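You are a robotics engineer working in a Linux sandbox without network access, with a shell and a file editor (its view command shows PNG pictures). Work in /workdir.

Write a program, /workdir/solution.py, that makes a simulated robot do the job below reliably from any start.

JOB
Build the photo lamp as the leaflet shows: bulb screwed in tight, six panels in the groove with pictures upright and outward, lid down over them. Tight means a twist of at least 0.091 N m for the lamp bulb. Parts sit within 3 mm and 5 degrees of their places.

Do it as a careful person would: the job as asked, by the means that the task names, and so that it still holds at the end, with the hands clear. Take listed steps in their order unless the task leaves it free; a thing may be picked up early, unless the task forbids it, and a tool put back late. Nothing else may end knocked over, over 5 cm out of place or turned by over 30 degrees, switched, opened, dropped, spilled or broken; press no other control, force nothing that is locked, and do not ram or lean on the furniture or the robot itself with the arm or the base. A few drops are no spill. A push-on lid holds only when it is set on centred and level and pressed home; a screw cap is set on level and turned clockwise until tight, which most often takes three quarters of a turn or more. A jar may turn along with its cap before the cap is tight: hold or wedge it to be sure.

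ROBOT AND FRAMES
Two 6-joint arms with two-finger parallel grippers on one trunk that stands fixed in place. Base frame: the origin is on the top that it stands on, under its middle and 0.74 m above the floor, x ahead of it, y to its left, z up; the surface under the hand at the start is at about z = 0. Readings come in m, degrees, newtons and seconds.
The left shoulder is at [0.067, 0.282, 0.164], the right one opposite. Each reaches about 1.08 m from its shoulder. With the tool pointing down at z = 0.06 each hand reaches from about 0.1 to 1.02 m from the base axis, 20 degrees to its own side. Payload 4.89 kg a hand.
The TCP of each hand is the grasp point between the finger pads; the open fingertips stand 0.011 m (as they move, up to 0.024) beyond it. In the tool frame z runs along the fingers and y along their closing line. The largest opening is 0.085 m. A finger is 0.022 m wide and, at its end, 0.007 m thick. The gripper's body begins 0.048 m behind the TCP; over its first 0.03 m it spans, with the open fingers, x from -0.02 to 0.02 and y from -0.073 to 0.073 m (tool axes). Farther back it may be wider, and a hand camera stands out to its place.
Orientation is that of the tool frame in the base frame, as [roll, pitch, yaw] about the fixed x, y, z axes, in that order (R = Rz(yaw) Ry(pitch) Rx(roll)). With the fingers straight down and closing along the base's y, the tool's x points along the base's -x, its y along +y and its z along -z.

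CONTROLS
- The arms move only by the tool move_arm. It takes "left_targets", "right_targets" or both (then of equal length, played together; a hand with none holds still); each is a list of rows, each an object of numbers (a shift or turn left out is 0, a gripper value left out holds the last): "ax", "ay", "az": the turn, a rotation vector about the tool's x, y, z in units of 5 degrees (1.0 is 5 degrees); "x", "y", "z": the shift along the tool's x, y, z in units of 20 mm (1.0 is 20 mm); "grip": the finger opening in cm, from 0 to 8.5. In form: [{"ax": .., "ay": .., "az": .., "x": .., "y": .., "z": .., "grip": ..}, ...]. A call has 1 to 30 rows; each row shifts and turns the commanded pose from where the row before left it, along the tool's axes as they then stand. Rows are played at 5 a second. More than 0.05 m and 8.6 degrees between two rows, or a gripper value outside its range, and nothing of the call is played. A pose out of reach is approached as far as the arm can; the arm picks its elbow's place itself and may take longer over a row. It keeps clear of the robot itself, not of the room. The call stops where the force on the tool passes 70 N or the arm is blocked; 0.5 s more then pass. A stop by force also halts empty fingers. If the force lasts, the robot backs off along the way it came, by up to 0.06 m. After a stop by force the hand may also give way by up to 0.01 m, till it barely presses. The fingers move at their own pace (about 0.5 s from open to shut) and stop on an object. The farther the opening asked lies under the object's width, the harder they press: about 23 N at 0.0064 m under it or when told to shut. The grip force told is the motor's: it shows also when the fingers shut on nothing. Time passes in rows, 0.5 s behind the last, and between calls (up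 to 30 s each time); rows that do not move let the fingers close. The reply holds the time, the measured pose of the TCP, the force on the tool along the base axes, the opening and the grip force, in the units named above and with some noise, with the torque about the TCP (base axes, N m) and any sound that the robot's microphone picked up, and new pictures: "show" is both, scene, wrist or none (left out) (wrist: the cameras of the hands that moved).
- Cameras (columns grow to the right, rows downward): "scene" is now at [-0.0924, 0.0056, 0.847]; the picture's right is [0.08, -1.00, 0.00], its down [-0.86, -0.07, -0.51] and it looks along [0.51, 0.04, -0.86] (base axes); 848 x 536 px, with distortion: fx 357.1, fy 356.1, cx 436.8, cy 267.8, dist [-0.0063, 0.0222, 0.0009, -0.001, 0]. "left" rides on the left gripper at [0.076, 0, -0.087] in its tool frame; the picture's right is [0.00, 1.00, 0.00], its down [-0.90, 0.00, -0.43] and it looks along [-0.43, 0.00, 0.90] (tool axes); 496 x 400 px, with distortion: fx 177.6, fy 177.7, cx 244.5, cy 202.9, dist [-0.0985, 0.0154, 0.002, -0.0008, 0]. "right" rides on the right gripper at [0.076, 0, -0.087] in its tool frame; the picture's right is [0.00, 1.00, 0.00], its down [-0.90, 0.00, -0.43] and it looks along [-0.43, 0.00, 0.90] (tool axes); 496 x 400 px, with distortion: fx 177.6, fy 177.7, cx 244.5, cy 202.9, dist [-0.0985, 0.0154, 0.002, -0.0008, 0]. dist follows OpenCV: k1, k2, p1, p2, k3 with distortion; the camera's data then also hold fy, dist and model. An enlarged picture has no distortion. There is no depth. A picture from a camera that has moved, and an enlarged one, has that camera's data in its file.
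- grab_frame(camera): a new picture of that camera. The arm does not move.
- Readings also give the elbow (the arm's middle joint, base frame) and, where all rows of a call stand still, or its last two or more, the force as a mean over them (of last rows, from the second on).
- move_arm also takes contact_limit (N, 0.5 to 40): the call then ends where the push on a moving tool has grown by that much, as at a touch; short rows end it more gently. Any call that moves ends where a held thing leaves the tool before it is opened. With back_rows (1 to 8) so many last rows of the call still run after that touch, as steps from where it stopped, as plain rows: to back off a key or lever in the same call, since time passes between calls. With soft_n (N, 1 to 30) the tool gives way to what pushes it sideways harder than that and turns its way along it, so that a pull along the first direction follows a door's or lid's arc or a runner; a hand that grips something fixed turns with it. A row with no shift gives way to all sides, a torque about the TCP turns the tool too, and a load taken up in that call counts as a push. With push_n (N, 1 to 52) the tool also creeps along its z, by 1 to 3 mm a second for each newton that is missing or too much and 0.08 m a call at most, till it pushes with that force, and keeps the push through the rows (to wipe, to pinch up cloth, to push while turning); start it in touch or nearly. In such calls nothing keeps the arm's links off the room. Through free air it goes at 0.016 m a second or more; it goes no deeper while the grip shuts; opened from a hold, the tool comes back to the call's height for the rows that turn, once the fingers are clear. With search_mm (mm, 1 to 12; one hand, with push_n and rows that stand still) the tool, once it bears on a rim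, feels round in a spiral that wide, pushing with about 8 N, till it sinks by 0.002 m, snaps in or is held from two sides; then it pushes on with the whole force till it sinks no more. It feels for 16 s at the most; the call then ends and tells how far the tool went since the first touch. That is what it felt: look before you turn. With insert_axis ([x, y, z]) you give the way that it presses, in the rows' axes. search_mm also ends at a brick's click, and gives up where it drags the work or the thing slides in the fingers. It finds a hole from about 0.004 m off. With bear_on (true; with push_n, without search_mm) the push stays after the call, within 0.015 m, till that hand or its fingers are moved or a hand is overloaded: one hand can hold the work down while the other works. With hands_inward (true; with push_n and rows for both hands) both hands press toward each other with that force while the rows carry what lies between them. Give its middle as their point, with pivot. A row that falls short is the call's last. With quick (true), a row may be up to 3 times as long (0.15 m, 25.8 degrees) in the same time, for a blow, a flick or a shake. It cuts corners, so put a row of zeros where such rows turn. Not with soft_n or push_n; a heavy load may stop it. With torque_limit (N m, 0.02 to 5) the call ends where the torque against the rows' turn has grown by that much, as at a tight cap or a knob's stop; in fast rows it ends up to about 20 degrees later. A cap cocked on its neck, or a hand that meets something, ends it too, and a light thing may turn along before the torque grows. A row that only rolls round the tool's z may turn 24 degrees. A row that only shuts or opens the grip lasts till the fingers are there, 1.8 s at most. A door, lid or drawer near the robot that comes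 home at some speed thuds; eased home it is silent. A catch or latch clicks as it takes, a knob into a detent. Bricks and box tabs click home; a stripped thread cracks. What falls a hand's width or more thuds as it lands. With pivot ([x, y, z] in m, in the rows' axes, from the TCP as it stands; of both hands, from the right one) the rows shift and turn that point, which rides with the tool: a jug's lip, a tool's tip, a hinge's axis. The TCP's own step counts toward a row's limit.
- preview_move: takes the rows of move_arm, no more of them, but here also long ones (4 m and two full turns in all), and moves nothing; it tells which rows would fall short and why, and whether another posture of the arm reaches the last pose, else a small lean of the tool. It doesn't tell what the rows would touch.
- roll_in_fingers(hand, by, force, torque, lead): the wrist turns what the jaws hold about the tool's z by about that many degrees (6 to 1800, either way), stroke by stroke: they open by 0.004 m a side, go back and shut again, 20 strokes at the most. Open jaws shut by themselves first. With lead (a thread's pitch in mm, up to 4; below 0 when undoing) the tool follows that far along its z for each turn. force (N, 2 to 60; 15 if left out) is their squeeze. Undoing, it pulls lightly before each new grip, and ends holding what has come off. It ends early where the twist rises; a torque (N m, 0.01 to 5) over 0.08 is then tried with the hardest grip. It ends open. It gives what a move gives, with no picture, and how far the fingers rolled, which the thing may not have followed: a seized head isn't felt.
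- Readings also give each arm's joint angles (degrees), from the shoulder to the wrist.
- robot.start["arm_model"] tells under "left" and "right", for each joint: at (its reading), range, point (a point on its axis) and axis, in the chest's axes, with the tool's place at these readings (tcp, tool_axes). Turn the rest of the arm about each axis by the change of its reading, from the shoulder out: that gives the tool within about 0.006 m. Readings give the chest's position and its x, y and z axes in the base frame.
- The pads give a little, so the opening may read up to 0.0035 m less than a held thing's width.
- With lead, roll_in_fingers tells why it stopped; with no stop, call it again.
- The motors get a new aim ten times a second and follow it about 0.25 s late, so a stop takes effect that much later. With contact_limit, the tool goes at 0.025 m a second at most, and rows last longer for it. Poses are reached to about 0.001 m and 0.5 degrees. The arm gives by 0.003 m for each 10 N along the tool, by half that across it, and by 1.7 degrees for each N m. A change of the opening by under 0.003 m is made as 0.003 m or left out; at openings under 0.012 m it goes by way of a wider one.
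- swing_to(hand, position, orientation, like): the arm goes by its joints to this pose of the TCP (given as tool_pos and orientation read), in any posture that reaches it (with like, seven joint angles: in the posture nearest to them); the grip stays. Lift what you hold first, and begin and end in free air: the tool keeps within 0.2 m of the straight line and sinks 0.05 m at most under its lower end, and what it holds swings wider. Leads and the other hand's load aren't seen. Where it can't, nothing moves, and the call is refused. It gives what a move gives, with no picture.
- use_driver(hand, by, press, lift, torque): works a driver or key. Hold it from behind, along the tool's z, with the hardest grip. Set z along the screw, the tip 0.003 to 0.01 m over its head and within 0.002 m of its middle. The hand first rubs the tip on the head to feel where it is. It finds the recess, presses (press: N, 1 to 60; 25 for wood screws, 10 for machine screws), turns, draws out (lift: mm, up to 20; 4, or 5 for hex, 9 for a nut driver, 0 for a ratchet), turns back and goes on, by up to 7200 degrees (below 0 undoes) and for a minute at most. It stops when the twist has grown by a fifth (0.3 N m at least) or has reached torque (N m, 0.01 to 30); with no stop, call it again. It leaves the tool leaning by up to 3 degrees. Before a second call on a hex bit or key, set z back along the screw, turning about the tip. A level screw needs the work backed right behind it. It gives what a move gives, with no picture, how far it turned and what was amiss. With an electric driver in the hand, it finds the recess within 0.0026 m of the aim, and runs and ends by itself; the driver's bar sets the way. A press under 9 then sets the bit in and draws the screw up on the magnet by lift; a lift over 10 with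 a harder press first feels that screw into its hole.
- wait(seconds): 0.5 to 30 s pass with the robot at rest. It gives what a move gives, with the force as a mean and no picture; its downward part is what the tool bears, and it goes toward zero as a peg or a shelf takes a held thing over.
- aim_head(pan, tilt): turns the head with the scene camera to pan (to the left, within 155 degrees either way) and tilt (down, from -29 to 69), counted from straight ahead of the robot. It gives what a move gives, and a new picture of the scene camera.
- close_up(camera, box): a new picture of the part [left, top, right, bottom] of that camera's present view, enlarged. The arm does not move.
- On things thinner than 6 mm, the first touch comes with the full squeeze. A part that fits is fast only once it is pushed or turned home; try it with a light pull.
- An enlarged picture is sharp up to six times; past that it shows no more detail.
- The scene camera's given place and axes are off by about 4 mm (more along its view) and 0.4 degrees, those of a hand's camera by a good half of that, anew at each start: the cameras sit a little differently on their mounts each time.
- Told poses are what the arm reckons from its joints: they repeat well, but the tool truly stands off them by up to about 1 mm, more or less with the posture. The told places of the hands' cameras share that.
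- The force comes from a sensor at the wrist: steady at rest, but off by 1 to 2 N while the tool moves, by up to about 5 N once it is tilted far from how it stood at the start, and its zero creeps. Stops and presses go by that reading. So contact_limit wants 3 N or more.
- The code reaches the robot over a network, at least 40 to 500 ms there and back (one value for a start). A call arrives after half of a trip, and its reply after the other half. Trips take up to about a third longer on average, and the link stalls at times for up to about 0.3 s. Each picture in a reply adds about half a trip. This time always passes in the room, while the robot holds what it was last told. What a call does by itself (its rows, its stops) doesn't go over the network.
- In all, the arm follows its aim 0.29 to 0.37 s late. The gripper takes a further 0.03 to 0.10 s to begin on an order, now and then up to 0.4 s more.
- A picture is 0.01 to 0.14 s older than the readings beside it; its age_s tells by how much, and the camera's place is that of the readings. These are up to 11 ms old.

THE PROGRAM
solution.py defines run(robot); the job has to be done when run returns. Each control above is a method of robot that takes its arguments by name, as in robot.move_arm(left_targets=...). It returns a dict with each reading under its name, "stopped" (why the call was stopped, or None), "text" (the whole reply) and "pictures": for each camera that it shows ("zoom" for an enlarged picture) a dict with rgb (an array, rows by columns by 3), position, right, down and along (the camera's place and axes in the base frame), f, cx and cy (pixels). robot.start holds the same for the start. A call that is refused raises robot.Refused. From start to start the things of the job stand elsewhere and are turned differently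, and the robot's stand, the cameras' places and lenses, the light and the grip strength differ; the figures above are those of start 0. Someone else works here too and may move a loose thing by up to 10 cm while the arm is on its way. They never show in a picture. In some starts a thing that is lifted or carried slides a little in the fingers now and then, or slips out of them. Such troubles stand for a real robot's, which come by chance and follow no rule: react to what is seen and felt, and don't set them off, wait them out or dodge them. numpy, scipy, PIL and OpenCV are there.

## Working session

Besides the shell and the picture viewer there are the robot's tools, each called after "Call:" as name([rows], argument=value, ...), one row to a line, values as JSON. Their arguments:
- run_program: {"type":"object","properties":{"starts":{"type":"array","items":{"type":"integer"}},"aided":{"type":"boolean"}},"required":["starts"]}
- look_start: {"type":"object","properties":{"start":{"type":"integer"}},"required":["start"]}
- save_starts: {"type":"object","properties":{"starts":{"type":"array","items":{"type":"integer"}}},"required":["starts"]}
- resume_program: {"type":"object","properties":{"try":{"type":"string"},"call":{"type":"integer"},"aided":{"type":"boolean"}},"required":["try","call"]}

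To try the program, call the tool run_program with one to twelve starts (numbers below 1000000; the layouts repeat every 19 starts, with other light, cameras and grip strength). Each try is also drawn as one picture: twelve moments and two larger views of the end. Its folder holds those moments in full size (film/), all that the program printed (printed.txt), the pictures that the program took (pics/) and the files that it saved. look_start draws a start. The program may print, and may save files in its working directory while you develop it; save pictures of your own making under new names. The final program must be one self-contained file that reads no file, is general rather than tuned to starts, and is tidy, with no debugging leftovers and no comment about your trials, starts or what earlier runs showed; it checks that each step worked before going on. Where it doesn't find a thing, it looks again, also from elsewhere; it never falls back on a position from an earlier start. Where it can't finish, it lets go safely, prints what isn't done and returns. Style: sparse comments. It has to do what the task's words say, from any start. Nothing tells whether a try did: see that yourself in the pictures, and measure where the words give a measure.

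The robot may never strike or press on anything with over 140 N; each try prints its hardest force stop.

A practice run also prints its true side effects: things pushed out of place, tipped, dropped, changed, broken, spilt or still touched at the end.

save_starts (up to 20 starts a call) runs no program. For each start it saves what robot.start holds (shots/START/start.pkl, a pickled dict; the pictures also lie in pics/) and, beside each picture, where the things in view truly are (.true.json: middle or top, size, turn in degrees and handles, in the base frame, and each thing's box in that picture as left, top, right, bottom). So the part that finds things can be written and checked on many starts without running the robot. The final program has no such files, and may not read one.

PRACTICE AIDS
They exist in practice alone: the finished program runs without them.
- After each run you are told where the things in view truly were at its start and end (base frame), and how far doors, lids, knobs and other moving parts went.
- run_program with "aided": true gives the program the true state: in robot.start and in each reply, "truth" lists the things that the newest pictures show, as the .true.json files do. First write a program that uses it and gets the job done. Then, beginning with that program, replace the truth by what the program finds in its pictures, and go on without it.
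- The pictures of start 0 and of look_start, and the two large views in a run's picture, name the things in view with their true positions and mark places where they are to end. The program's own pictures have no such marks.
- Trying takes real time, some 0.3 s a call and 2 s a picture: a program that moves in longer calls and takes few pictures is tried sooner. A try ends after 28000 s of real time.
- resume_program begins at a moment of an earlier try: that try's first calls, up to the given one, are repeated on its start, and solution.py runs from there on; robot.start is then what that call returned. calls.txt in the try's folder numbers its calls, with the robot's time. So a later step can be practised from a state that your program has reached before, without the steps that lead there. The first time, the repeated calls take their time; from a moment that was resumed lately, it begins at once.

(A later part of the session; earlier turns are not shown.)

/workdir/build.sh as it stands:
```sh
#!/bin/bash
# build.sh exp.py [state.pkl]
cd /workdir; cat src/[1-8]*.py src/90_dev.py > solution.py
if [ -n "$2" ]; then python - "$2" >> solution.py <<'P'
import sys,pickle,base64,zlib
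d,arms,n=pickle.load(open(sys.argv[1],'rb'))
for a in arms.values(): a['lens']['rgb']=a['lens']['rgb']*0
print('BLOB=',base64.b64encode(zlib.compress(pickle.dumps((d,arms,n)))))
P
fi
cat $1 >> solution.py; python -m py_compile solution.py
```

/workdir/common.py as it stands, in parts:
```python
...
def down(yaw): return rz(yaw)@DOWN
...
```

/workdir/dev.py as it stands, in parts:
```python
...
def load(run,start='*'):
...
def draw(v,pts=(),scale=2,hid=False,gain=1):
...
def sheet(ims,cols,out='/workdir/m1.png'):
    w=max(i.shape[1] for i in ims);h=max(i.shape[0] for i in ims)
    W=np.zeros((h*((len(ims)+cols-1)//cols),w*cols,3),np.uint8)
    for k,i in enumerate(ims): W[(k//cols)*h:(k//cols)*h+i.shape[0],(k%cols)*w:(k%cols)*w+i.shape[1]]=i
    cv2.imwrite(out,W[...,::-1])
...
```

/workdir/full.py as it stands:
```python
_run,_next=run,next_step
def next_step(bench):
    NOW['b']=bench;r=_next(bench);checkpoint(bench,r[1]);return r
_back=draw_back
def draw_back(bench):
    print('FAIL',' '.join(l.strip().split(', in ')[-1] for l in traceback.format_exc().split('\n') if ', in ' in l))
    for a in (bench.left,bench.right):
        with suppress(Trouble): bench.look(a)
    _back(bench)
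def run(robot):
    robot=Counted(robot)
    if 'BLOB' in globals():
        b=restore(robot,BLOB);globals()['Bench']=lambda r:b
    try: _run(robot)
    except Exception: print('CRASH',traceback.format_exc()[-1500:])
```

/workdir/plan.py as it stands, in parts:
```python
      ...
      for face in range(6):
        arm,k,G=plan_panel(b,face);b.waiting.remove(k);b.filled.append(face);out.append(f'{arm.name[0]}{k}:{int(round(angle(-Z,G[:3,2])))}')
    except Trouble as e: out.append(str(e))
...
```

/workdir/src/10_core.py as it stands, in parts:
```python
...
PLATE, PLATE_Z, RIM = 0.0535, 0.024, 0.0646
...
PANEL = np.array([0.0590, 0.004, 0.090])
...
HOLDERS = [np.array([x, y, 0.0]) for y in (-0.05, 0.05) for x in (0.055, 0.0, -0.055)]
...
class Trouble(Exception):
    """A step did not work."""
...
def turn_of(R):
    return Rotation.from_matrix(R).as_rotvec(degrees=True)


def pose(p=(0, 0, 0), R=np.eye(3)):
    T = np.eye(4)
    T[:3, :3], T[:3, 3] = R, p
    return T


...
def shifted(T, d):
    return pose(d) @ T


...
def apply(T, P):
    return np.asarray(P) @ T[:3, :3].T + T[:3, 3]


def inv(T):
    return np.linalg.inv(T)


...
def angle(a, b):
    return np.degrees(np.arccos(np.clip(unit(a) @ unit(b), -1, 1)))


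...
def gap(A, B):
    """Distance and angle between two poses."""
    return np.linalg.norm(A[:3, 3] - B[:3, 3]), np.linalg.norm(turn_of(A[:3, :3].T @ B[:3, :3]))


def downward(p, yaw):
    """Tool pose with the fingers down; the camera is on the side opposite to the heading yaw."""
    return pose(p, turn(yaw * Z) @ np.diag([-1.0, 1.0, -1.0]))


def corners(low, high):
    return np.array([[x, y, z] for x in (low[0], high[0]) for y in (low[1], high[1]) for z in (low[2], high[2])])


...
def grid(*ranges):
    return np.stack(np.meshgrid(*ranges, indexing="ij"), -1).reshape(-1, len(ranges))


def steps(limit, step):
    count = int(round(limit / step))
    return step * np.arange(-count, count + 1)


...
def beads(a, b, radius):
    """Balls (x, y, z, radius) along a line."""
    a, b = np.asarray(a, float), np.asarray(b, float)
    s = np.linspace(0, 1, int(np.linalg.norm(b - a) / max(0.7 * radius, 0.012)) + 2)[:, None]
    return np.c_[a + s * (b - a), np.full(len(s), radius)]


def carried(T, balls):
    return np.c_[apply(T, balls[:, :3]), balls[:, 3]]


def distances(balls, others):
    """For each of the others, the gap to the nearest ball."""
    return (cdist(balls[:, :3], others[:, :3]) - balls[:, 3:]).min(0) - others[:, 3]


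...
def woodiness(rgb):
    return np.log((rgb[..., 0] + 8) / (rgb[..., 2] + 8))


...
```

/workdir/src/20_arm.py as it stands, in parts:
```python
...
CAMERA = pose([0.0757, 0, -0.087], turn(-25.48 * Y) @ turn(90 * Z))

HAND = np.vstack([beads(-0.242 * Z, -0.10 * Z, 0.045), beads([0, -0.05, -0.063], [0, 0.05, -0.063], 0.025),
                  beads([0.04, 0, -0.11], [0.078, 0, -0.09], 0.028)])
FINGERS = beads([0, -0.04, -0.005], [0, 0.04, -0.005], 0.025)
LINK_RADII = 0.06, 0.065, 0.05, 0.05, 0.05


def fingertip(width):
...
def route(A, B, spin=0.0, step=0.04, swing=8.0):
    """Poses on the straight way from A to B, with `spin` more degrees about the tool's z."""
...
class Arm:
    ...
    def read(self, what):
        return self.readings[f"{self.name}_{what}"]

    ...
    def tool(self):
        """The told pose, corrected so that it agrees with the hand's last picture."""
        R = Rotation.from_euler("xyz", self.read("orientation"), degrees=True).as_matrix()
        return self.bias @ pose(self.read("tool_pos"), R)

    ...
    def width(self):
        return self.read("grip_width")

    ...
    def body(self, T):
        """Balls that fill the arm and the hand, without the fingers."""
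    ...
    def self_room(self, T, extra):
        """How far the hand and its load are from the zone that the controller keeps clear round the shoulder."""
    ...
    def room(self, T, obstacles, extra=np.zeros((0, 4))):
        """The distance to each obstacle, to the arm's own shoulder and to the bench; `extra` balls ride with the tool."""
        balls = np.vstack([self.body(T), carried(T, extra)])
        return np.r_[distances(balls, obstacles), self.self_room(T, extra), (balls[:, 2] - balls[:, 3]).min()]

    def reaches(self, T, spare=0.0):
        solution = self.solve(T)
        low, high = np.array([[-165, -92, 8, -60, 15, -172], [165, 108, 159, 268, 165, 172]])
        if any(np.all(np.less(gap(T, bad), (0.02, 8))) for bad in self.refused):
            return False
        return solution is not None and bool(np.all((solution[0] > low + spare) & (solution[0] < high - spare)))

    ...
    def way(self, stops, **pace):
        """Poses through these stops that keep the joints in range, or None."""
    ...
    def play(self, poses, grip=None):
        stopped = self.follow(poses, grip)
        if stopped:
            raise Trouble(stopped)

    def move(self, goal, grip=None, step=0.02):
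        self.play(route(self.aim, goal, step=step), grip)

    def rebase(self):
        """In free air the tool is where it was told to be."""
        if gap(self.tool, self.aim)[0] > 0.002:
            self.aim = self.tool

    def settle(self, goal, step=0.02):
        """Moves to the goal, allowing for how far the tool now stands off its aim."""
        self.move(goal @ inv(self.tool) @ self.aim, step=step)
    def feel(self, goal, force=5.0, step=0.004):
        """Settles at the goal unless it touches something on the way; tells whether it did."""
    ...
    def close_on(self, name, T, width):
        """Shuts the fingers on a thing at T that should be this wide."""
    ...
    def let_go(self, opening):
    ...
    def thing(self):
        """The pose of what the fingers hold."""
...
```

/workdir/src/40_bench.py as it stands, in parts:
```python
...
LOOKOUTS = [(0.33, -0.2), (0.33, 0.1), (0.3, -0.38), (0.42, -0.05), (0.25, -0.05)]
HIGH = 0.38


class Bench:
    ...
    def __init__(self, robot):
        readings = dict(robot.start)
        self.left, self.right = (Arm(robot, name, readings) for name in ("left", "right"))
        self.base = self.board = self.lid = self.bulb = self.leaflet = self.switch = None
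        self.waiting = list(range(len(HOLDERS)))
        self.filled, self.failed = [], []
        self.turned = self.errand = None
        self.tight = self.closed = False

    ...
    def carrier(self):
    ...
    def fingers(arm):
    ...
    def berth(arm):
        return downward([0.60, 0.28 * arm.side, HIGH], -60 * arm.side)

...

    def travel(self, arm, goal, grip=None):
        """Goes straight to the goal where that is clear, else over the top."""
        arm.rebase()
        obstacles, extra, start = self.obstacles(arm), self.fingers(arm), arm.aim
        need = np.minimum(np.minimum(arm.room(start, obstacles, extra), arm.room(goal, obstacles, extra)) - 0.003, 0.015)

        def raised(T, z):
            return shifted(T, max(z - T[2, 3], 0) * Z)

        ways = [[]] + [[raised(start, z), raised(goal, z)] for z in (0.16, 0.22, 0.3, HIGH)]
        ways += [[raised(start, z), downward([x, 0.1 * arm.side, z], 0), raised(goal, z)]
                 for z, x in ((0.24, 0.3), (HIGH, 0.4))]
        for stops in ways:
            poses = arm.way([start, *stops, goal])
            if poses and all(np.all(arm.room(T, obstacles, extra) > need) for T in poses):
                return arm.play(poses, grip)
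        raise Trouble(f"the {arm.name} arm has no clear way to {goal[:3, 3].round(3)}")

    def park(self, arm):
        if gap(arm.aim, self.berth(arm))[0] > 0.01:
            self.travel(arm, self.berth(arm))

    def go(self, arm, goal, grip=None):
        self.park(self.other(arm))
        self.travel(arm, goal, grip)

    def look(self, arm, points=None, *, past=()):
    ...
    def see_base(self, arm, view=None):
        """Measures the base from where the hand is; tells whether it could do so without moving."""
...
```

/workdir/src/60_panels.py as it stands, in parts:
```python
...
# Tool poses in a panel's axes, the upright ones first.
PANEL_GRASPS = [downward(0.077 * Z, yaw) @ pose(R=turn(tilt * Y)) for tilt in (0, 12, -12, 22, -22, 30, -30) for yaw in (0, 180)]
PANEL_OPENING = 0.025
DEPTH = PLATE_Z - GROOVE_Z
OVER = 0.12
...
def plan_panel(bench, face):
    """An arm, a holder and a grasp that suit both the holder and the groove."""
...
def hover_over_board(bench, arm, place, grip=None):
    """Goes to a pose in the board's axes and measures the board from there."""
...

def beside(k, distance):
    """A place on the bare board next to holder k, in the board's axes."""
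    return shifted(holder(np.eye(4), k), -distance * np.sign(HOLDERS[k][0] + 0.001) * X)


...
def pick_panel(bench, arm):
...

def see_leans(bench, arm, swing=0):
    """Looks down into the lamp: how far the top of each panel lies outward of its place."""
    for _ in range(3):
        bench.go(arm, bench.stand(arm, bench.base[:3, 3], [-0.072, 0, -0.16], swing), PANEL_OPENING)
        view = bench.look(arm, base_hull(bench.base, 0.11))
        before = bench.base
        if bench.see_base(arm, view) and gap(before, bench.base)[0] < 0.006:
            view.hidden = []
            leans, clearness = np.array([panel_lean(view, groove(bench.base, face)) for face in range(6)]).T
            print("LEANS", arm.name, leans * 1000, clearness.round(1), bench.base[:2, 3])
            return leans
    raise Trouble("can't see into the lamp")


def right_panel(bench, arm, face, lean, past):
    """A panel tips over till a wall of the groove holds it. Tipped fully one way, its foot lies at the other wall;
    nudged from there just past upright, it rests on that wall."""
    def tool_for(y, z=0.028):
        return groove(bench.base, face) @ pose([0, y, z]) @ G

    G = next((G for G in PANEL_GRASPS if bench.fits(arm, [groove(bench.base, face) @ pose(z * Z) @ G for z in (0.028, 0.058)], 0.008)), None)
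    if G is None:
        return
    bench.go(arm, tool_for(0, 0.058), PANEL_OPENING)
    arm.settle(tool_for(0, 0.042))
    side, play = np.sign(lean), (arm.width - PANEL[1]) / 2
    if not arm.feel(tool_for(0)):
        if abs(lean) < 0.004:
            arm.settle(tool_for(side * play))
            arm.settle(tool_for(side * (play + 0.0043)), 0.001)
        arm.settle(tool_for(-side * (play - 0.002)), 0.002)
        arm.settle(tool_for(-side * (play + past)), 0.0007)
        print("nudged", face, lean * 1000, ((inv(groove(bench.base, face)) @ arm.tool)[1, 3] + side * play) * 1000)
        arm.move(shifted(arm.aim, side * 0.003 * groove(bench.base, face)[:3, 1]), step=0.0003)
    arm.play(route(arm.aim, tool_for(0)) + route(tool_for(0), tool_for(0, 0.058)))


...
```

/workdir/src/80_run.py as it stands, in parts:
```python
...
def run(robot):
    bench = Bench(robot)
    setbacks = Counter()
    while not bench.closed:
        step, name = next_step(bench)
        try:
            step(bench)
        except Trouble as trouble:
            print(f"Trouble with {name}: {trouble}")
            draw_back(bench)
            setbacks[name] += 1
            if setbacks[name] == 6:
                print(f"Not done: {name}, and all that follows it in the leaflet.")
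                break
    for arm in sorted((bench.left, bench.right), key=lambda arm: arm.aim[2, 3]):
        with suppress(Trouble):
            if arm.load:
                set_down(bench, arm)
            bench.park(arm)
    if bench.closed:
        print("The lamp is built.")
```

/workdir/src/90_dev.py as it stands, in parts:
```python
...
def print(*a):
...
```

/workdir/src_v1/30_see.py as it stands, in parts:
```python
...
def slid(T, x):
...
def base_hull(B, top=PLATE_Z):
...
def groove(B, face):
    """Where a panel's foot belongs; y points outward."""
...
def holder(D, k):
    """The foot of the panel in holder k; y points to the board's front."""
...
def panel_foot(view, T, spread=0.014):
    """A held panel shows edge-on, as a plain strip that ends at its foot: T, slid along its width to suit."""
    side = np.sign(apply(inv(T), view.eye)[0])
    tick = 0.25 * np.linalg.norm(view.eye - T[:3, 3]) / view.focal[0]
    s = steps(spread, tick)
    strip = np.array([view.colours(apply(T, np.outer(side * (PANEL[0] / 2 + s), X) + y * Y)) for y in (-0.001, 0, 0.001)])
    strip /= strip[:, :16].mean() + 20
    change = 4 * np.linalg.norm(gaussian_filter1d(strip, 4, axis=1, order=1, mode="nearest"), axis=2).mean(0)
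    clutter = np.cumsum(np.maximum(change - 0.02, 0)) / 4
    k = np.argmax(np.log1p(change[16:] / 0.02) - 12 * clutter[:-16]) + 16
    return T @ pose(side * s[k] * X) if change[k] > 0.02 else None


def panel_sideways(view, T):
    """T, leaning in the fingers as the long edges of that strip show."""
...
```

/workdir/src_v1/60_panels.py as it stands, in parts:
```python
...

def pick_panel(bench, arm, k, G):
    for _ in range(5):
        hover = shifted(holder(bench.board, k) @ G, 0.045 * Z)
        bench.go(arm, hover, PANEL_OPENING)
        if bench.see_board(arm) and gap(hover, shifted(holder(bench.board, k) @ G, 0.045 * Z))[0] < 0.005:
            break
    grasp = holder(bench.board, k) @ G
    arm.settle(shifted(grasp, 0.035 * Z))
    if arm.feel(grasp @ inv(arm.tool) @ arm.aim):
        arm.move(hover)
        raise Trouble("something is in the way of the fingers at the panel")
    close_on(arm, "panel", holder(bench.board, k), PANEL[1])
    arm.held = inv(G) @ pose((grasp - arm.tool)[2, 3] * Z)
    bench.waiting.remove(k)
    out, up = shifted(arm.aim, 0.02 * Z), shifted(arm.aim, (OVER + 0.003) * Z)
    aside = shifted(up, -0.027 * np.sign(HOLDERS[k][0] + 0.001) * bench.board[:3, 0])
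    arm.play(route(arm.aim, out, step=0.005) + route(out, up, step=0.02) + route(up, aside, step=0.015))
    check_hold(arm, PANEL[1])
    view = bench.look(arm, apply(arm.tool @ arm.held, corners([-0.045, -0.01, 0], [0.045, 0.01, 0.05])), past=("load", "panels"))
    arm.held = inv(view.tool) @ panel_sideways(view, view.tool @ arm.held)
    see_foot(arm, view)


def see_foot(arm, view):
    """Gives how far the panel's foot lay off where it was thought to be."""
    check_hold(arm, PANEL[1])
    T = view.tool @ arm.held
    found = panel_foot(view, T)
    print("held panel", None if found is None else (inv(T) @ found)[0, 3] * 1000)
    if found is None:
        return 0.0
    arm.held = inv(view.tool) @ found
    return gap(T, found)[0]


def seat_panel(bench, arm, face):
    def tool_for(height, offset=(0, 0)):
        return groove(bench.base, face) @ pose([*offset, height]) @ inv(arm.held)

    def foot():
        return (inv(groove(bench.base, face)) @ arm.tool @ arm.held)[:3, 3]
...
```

```bash
cd /workdir; python - <<'E'
import re
p='src/20_arm.py';s=open(p).read()
s=s.replace("beads([0, -0.05, -0.063], [0, 0.05, -0.063], 0.025),","beads([0, -0.054, -0.066], [0, 0.054, -0.066], 0.022),")
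s=s.replace('''LINK_RADII = 0.06, 0.065, 0.05, 0.05, 0.05
''','''LINK_RADII = 0.06, 0.065, 0.05, 0.05, 0.05
FARTHEST = 0.61
''')
s=s.replace('''        """The distance to each obstacle, to the arm's own shoulder and to the bench; `extra` balls ride with the tool."""
        balls = np.vstack([self.body(T), carried(T, extra)])
        return np.r_[distances(balls, obstacles), self.self_room(T, extra), (balls[:, 2] - balls[:, 3]).min()]
''','''        """Distances to each obstacle, the arm's own shoulder, the bench and the wall; `extra` balls ride with the tool."""
        balls = np.vstack([self.body(T), carried(T, extra)])
        x, _, z, radius = balls.T
        return np.r_[distances(balls, obstacles), self.self_room(T, extra), (z - radius).min(), FARTHEST - (x + radius).max()]
''')
open(p,'w').write(s)
p='src/40_bench.py';s=open(p).read()
s=s.replace("downward([0.60, 0.28 * arm.side, HIGH], -60 * arm.side)","downward([0.5, 0.29 * arm.side, 0.44], -60 * arm.side)")
open(p,'w').write(s)
p='src/60_panels.py';s=open(p).read()
s=s.replace("downward(0.077 * Z, yaw)","downward(0.064 * Z, yaw)")
open(p,'w').write(s)
p='plan.py';s=open(p).read()
s=s.replace("{int(round(angle(-Z,G[:3,2])))}')","{int(round(angle(-Z,G[:3,2])))}'+('!' if abs((G@CAMERA)[0,3])<.07 else ''))")
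open(p,'w').write(s)
E
python plan.py
```

```text
0 r dome 0 240 240 | lid r 10 l2:0 l1:0 l3:0 l0:0 l4:12! l5:22! 0.2
1 r dome 25 140 240 | lid r 10 l5:0 l2:0 l4:0 l1:0 l3:0 l0:0 0.2
2 r ends 30 [ 0.3  -0.05  0.16] [ 0.3  -0.05  0.16] 240 240 | r ends 30 [ 0.3  -0.05  0.16] [ 0.3  -0.05  0.16] 240 240 | lid r 18 l5:0 l2:0 l4:0 l1:0 l3:0 l0:0 0.3
3 r neck 0 [ 0.3  -0.05  0.16] 240 240 | r neck 0 [ 0.3  -0.05  0.16] 240 240 | lid r 0 l5:0 l2:0 l4:0 l1:0 l3:0 l0:0 0.2
4 r neck 0 [ 0.3  -0.05  0.16] 240 240 | r neck 0 [ 0.3  -0.05  0.16] 240 240 | lid r 0 l5:0 l2:0 l4:0 l1:0 l3:0 l0:0 0.2
5 r neck 0 [ 0.3  -0.05  0.16] 240 240 | r neck 0 [ 0.3  -0.05  0.16] 240 240 | lid r 0 l5:0 l2:0 l4:0 l1:0 l3:0 l0:0 0.2
6 r neck 0 [ 0.3  -0.05  0.16] 240 240 | r neck 0 [ 0.3  -0.05  0.16] 240 240 | lid r 10 l5:0 l2:0 l4:0 l1:0 l3:0 l0:0 0.2
7 r neck 0 [ 0.3  -0.05  0.16] 240 240 | r neck 0 [ 0.3  -0.05  0.16] 240 240 | lid r 0 l5:0 l2:0 l4:0 l1:0 l3:0 l0:0 0.2
8 r neck 15 [ 0.3  -0.05  0.16] 240 240 | r neck 15 [ 0.3  -0.05  0.16] 240 240 | lid r 10 l5:0 l2:0 l4:0 l1:0 l3:0 l0:0 0.3
9 r neck 0 [ 0.3  -0.05  0.16] 240 240 | r neck 0 [ 0.3  -0.05  0.16] 240 240 | lid r 18 l5:0 l2:0 l4:0 l1:0 l3:0 l0:0 0.3
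10 r neck 0 [ 0.3  -0.05  0.16] 240 240 | r neck 0 [ 0.3  -0.05  0.16] 240 240 | lid r 10 l5:0 l2:0 l4:0 l1:0 l3:0 l0:0 0.3
11 r neck 0 [ 0.3  -0.05  0.16] 240 240 | r neck 0 [ 0.3  -0.05  0.16] 240 240 | lid r 10 l5:0 l2:0 l4:0 l1:0 l3:0 l0:0 0.3
12 r neck 0 [ 0.3  -0.05  0.16] 240 240 | r neck 0 [ 0.3  -0.05  0.16] 240 240 | lid r 0 l5:0 l2:0 l4:0 l1:0 l3:0 l0:0 0.2
13 r neck 0 [ 0.3  -0.05  0.16] 240 240 | r neck 0 [ 0.3  -0.05  0.16] 240 240 | lid r 0 l5:0 l2:0 l4:0 l1:0 l3:0 l0:0 0.2
14 r neck 0 [ 0.3  -0.05  0.16] 240 240 | r neck 15 [ 0.3  -0.05  0.16] 240 240 | lid r 18 l5:0 l2:0 l4:0 l1:0 l3:0 l0:0 0.3
15 r neck 0 [ 0.3  -0.05  0.16] 240 240 | r neck 0 [ 0.3  -0.05  0.16] 240 240 | lid r 10 l5:0 l2:0 l4:0 l1:0 l3:0 l0:0 0.2
16 r neck 0 [ 0.3  -0.05  0.16] 240 240 | r neck 0 [ 0.3  -0.05  0.16] 240 240 | lid r 0 l2:0 l4:0 l1:0 l3:0 l0:0 l5:12! 0.2
17 r neck 0 [ 0.3  -0.05  0.16] 240 240 | r neck 0 [ 0.3  -0.05  0.16] 240 240 | lid r 18 l5:0 l2:0 l4:0 l1:0 l3:0 l0:0 0.3
18 r neck 0 [ 0.3  -0.05  0.16] 240 240 | r neck 0 [ 0.3  -0.05  0.16] 240 240 | lid r 18 l5:0 l2:0 l4:0 l1:0 l3:0 l0:0 0.3
```

```bash
cd /workdir; python - <<'E'
p='src/40_bench.py';s=open(p).read()
old=s[s.index('    def travel('):s.index('    def park(')]
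new='''    def travel(self, arm, goal, grip=None):
        """Goes straight to the goal where that is clear, else over the top or by a detour."""
        arm.rebase()
        obstacles, extra, start = self.obstacles(arm), self.fingers(arm), arm.aim
        need = np.minimum(np.minimum(arm.room(start, obstacles, extra), arm.room(goal, obstacles, extra)) - 0.003, 0.015)

        def raised(T, z):
            return shifted(T, max(z - T[2, 3], 0) * Z)

        def ways():
            yield []
            for z in (0.16, 0.22, 0.3, HIGH):
                yield [raised(start, z), raised(goal, z)]
            for place in WAYPOINTS[cdist(WAYPOINTS, [start[:3, 3], goal[:3, 3]]).sum(1).argsort()]:
                for via in (pose(place, goal[:3, :3]), pose(place, start[:3, :3]), downward(place, 0)):
                    for first, last in product((place[2], 0), repeat=2):
                        yield [raised(start, first), via, raised(goal, last)]

        for stops in ways():
            if all(arm.reaches(T) and np.all(arm.room(T, obstacles, extra) > need) for T in stops):
                poses = arm.way([start, *stops, goal])
                if poses and all(np.all(arm.room(T, obstacles, extra) > need) for T in poses):
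                    return arm.play(poses, grip)
        raise Trouble(f"the {arm.name} arm has no clear way to {goal[:3, 3].round(3)}")

'''
s=s.replace(old,new)
s=s.replace("HIGH = 0.38\n","HIGH = 0.38\nWAYPOINTS = grid([0.2, 0.3, 0.4], steps(0.5, 0.125), [0.18, 0.25, HIGH])\n")
open(p,'w').write(s)
p='src/60_panels.py';s=open(p).read()
s=s.replace("for tilt in (0, 12, -12, 22, -22, 30, -30)","for tilt in (0, 12, 22, 30, -12, -22)")
open(p,'w').write(s)
E
python plan.py | sed -n '1p;17p'; sed -i 's/for tilt in (0, 12, 22, 30, -12, -22)/for tilt in (0, -12, -22, -30, 12, 22)/' src/60_panels.py;  python plan.py | sed -n '1p;17p'; ls runs/023_start1/*.pkl; grep -n "Trouble" -B3 runs/023_start1/out.txt | head -5 | cut -c1-150
```

```text
0 r dome 0 240 240 | lid r 10 l2:0 l1:0 l3:0 l0:0 l4:12! l5:22! 0.2
16 r neck 0 [ 0.3  -0.05  0.16] 240 240 | r neck 0 [ 0.3  -0.05  0.16] 240 240 | lid r 0 l2:0 l4:0 l1:0 l3:0 l0:0 l5:12! 0.2
0 r dome 0 240 240 | lid r 10 l2:0 l1:0 l3:0 l0:0 l4:12 l5:22 0.2
16 r neck 0 [ 0.3  -0.05  0.16] 240 240 | r neck 0 [ 0.3  -0.05  0.16] 240 240 | lid r 0 l2:0 l4:0 l1:0 l3:0 l0:0 l5:12 0.2
runs/023_start1/state0.pkl
runs/023_start1/state104.pkl
runs/023_start1/state131.pkl
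runs/023_start1/state154.pkl
runs/023_start1/state177.pkl
runs/023_start1/state200.pkl
runs/023_start1/state222.pkl
runs/023_start1/state244.pkl
runs/023_start1/state309.pkl
runs/023_start1/state31.pkl
runs/023_start1/state325.pkl
runs/023_start1/state340.pkl
runs/023_start1/state355.pkl
runs/023_start1/state370.pkl
runs/023_start1/views.pkl
359-  look 45 right
360-base [ 1.1605 -0.8205] 23.768009605422534 0.9436619718309859 67
361-LEANS right [-0.5 -1.4 -1.2 -0.1 -0.9 -0.7] [0.9 1.  0.8 0.6 0.1 0.5] [ 0.2724 -0.1869]
362:Trouble with the lid: the right arm has no clear way to [ 0.234 -0.52   0.167]
--
```

```bash
cd /workdir; ls runs | tail -22 | tr '\n' ' '; cat > t9.py <<'E'
from dev import *
ims=[]
for run,s,ks in ((23,0,(39,45)),(23,1,(0,)),(23,2,(0,)),(23,5,(0,)),(21,3,(0,))):
    V=load(run,s)
    for k in ks:
        v=V[k];w=woodiness(cv2.GaussianBlur(v.rgb,(0,0),1));
        a=cv2.applyColorMap(np.clip((w+.3)/1.1*255,0,255).astype(np.uint8),cv2.COLORMAP_TURBO)[...,::-1]
        ims+=[draw(v,scale=1),a]
sheet(ims,4)
E
python t9.py
```

```text
019_start0 019_start1 019_start2 019_start3 019_start5 019_start6 019_start7 019_start8 020_start6 021_start0 021_start1 021_start2 021_start3 021_start5 021_start7 021_start8 021_start9 022_start7 023_start0 023_start1 023_start2 023_start5 
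```

View /workdir/m1.png

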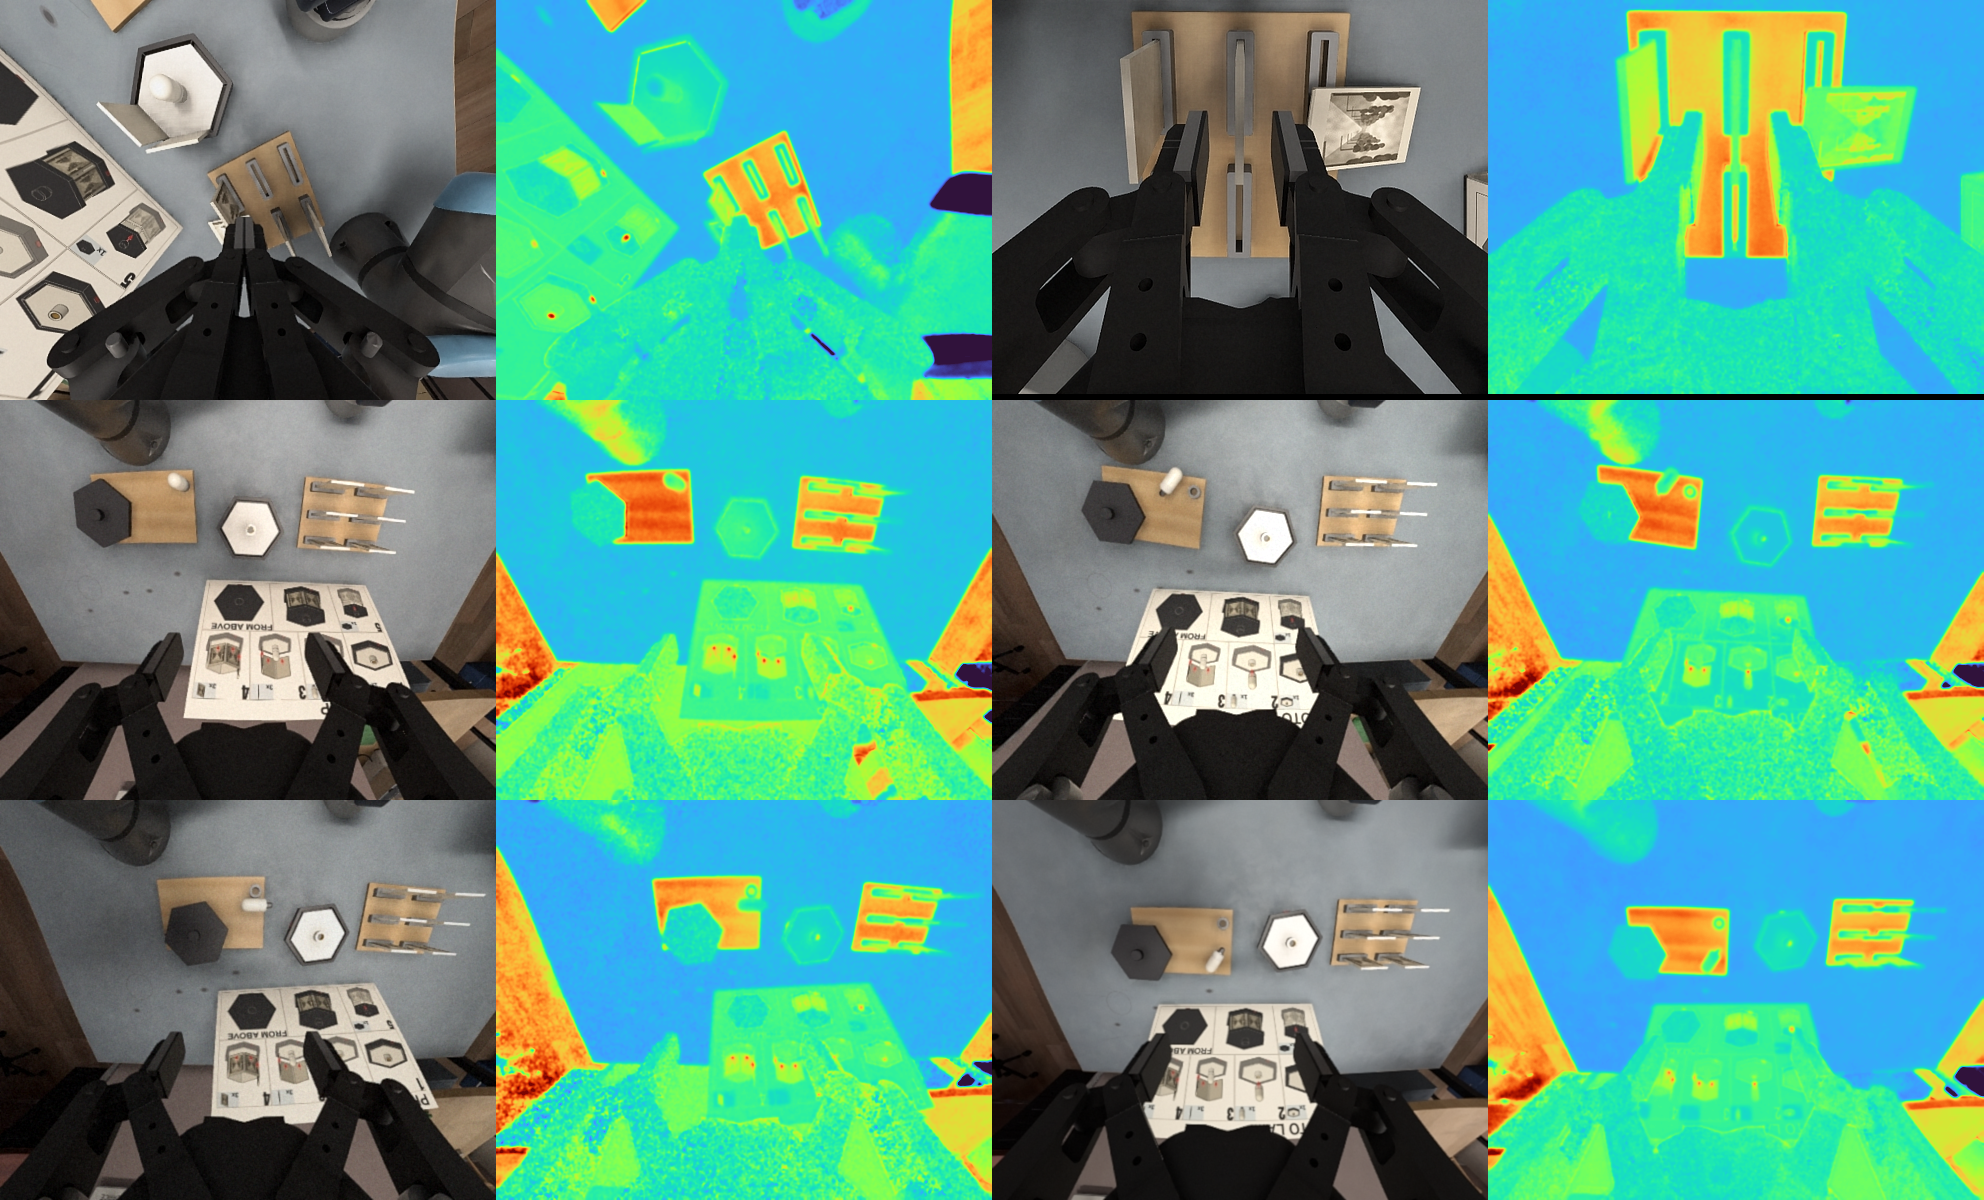

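```bash
cd /workdir; python - <<'E'
p='src/60_panels.py';s=open(p).read()
old=s[s.index('def beside('):s.index('def see_leans(')]
new='''def pick_panel(bench, arm, k, G):
    """Lifts a panel out of its holder and measures it against the bare board; tells whether it seems to have slid."""
    hover_over_board(bench, arm, shifted(holder(np.eye(4), k) @ G, 0.068 * Z), PANEL_OPENING)
    T = holder(bench.board, k)
    arm.settle(shifted(T @ G, 0.06 * Z))
    if arm.feel(T @ G):
        raise Trouble("something is in the way of the fingers at the panel")
    bench.waiting.remove(k)
    arm.close_on("panel", T, PANEL[1])
    arm.held = inv(G) @ pose((T @ G - arm.tool)[2, 3] * Z)
    out, up = shifted(arm.aim, 0.02 * Z), shifted(arm.aim, (OVER + 0.003) * Z)
    try:
        arm.play(route(arm.aim, out, step=0.005) + route(out, up, step=0.02))
    except Slipped:
        bench.waiting.append(k)
        raise
    arm.move(shifted(up, -0.027 * np.sign(HOLDERS[k][0] + 0.001) * bench.board[:3, 0]), step=0.015)
    view = bench.look(arm, apply(arm.thing, corners([-0.045, -0.01, 0], [0.045, 0.01, 0.05])), past=("load", "panels"))
    arm.held = inv(arm.tool) @ panel_sideways(view, arm.thing)
    drop = centre_foot(arm, view)
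    arm.held = arm.held @ pose(-drop * Z)
    return drop > 0


def centre_foot(arm, view):
    """Corrects the held panel along its width. If its foot is well off its bearing, gives how far it has slid down."""
    eye = apply(inv(arm.thing), view.eye)
    off = panel_foot(view, arm.thing)
    print("held panel", off and off * 1000)
    if off > 0.0012:
        return min(eye[2] * off / max(abs(eye[0]) - PANEL[0] / 2 - off, 0.01), 0.04)
    if off > -0.0025:
        arm.held = arm.held @ pose(np.sign(eye[0]) * off * X)
    return 0.0


def regrip_panel(bench, arm, face):
    """Stands the panel on the base's rim between loosened fingers, which squares it, and grips it afresh."""
    def depth():
        return (arm.tool[2, 3] - PLATE_Z) - PANEL_GRASPS[0][2, 3]

    rim = groove(bench.base, face) @ pose([0, 0.005, DEPTH])
    arm.move(shifted(arm.aim, 0.02 * Z))
    arm.settle(shifted(rim, (arm.thing - rim)[2, 3] * Z) @ inv(arm.held))
    if not arm.feel(shifted(rim, 0.006 * Z) @ inv(arm.held), 4.0, 0.003):
        arm.feel(shifted(arm.tool, -(depth() + 0.01) * Z), 4.0, 0.002)
    print("stands", depth() * 1000, (inv(rim) @ arm.thing)[:3, 3] * 1000)
    if depth() > 0.05:
        raise Trouble("something is in the panel's way")
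    T = shifted(arm.thing, (rim - arm.thing)[2, 3] * Z)
    arm.let_go(0.01)
    arm.feel(shifted(arm.tool, -depth() * Z), 4.0, 0.002)
    arm.close_on("panel", T, PANEL[1])
    arm.held = inv(arm.aim @ pose(-0.0 * Z)) @ T if False else arm.held
    arm.play(route(arm.aim, shifted(arm.aim, (OVER - DEPTH) * Z), step=0.015))


def seat_panel(bench, arm, face, offset, sure):
    """Brings the held panel over the groove and, if its place in the fingers is sure, sets it in; tells whether it did."""
    def tool_for(height):
        return groove(bench.base, face) @ pose([0, offset, height]) @ inv(arm.held)

    def foot():
        return (inv(groove(bench.base, face)) @ arm.thing)[:3, 3]

    def look():
        return bench.look(arm, np.vstack([base_hull(bench.base), apply(arm.thing, corners([-0.045, 0, 0], [0.045, 0, 0.02]))]))

    for _ in range(5):
        bench.go(arm, tool_for(OVER))
        view = look()
        if bench.see_base(arm, view) and gap(arm.aim, tool_for(OVER))[0] < 0.004:
            break
    centre_foot(arm, view)
    arm.settle(tool_for(OVER - 0.008))
    if arm.feel(tool_for(DEPTH + 0.01)) or not sure:
        return False
    if not bench.see_base(arm, look()):
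        raise Trouble("the base has moved")
    if not any(arm.feel(tool_for(DEPTH + height), 4.0, 0.002) for height in (0.006, 0.0035, 0.0015)):
        print("foot", foot() * 1000)
        arm.feel(shifted(arm.tool, -(foot()[2] + 0.0025) * Z), 4.0, 0.001)
    print("foot after", foot() * 1000)
    if foot()[2] > 0.006:
        return False
    arm.let_go(0.016)
    bench.filled.append(face)
    arm.move(shifted(arm.aim, 0.07 * Z), step=0.01)
    return True


def fit_a_panel(bench):
    """The three sides opposite the switch come first."""
    face = next(face for face in (bench.switch + np.array([3, 2, 4, 1, 5, 0])) % 6 if face not in bench.filled)
    arm, sure = bench.carrier(), False
    if arm is None:
        arm, k, G = plan_panel(bench, face)
        print("PANEL", face, arm.name, k, turn_of(G[:3, :3]))
        sure = not pick_panel(bench, arm, k, G)
    for offset in (0, 0, 0, 0.0005, -0.0005):
        if seat_panel(bench, arm, face, offset, sure):
            return
        print("REGRIP")
        regrip_panel(bench, arm, face)
        sure = True
    raise Trouble("a panel does not enter the groove")


'''
s=s.replace(old,new)
s=s.replace('''    arm.held = inv(arm.aim @ pose(-0.0 * Z)) @ T if False else arm.held
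''','')
s=s.replace('''    T = shifted(arm.thing, (rim - arm.thing)[2, 3] * Z)
    arm.let_go(0.01)
    arm.feel(shifted(arm.tool, -depth() * Z), 4.0, 0.002)
    arm.close_on("panel", T, PANEL[1])
''','''    arm.let_go(0.01)
    arm.feel(shifted(arm.tool, -depth() * Z), 4.0, 0.002)
    T = pose(arm.thing[:3, 3], rim[:3, :3])
    arm.close_on("panel", shifted(T, (rim - T)[2, 3] * Z), PANEL[1])
''')
s=s.replace("def tool_for(y, z=0.028):","def tool_for(y, z=0.041):").replace("for z in (0.028, 0.058)]","for z in (0.041, 0.071)]").replace("tool_for(0, 0.058)","tool_for(0, 0.071)").replace("tool_for(0, 0.042)","tool_for(0, 0.055)")
open(p,'w').write(s)
p='src/30_see.py';s=open(p).read()
s=s.replace('''"""A held panel shows edge-on, as a plain strip that ends at its foot: T, slid along its width to suit."""''','''"""A held panel shows edge-on, as a plain strip that ends at its foot: how far that seems off towards the camera."""''')
s=s.replace("return T @ pose(side * s[k] * X) if change[k] > 0.02 else None","return s[k] if change[k] > 0.02 else 0.0")
open(p,'w').write(s)
p='src/40_bench.py';s=open(p).read()
s=s.replace("self.turned = self.errand = None","self.turned = None")
open(p,'w').write(s)
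E
grep -n "def regrip_panel" -A22 src/60_panels.py
```

```text
69:def regrip_panel(bench, arm, face):
70-    """Stands the panel on the base's rim between loosened fingers, which squares it, and grips it afresh."""
71-    def depth():
72-        return (arm.tool[2, 3] - PLATE_Z) - PANEL_GRASPS[0][2, 3]
73-
74-    rim = groove(bench.base, face) @ pose([0, 0.005, DEPTH])
75-    arm.move(shifted(arm.aim, 0.02 * Z))
76-    arm.settle(shifted(rim, (arm.thing - rim)[2, 3] * Z) @ inv(arm.held))
77-    if not arm.feel(shifted(rim, 0.006 * Z) @ inv(arm.held), 4.0, 0.003):
78-        arm.feel(shifted(arm.tool, -(depth() + 0.01) * Z), 4.0, 0.002)
79-    print("stands", depth() * 1000, (inv(rim) @ arm.thing)[:3, 3] * 1000)
80-    if depth() > 0.05:
81-        raise Trouble("something is in the panel's way")
82-    arm.let_go(0.01)
83-    arm.feel(shifted(arm.tool, -depth() * Z), 4.0, 0.002)
84-    T = pose(arm.thing[:3, 3], rim[:3, :3])
85-    arm.close_on("panel", shifted(T, (rim - T)[2, 3] * Z), PANEL[1])
86-    arm.play(route(arm.aim, shifted(arm.aim, (OVER - DEPTH) * Z), step=0.015))
87-
88-
89-def seat_panel(bench, arm, face, offset, sure):
90-    """Brings the held panel over the groove and, if its place in the fingers is sure, sets it in; tells whether it did."""
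91-    def tool_for(height):
```

```bash
cd /workdir; python - <<'E'
p='src/60_panels.py';s=open(p).read()
s=s.replace('''    T = pose(arm.thing[:3, 3], rim[:3, :3])
    arm.close_on("panel", shifted(T, (rim - T)[2, 3] * Z), PANEL[1])
''','''    arm.close_on("panel", shifted(arm.thing, (rim - arm.thing)[2, 3] * Z), PANEL[1])
''')
open(p,'w').write(s)
p='src/80_run.py';s=open(p).read()
s=s.replace("if setbacks[name] == 6:","if setbacks[name] == 6 or 'can be brought' in str(trouble):")
open(p,'w').write(s)
E
./build.sh full.py
```

```text
(no output)
```

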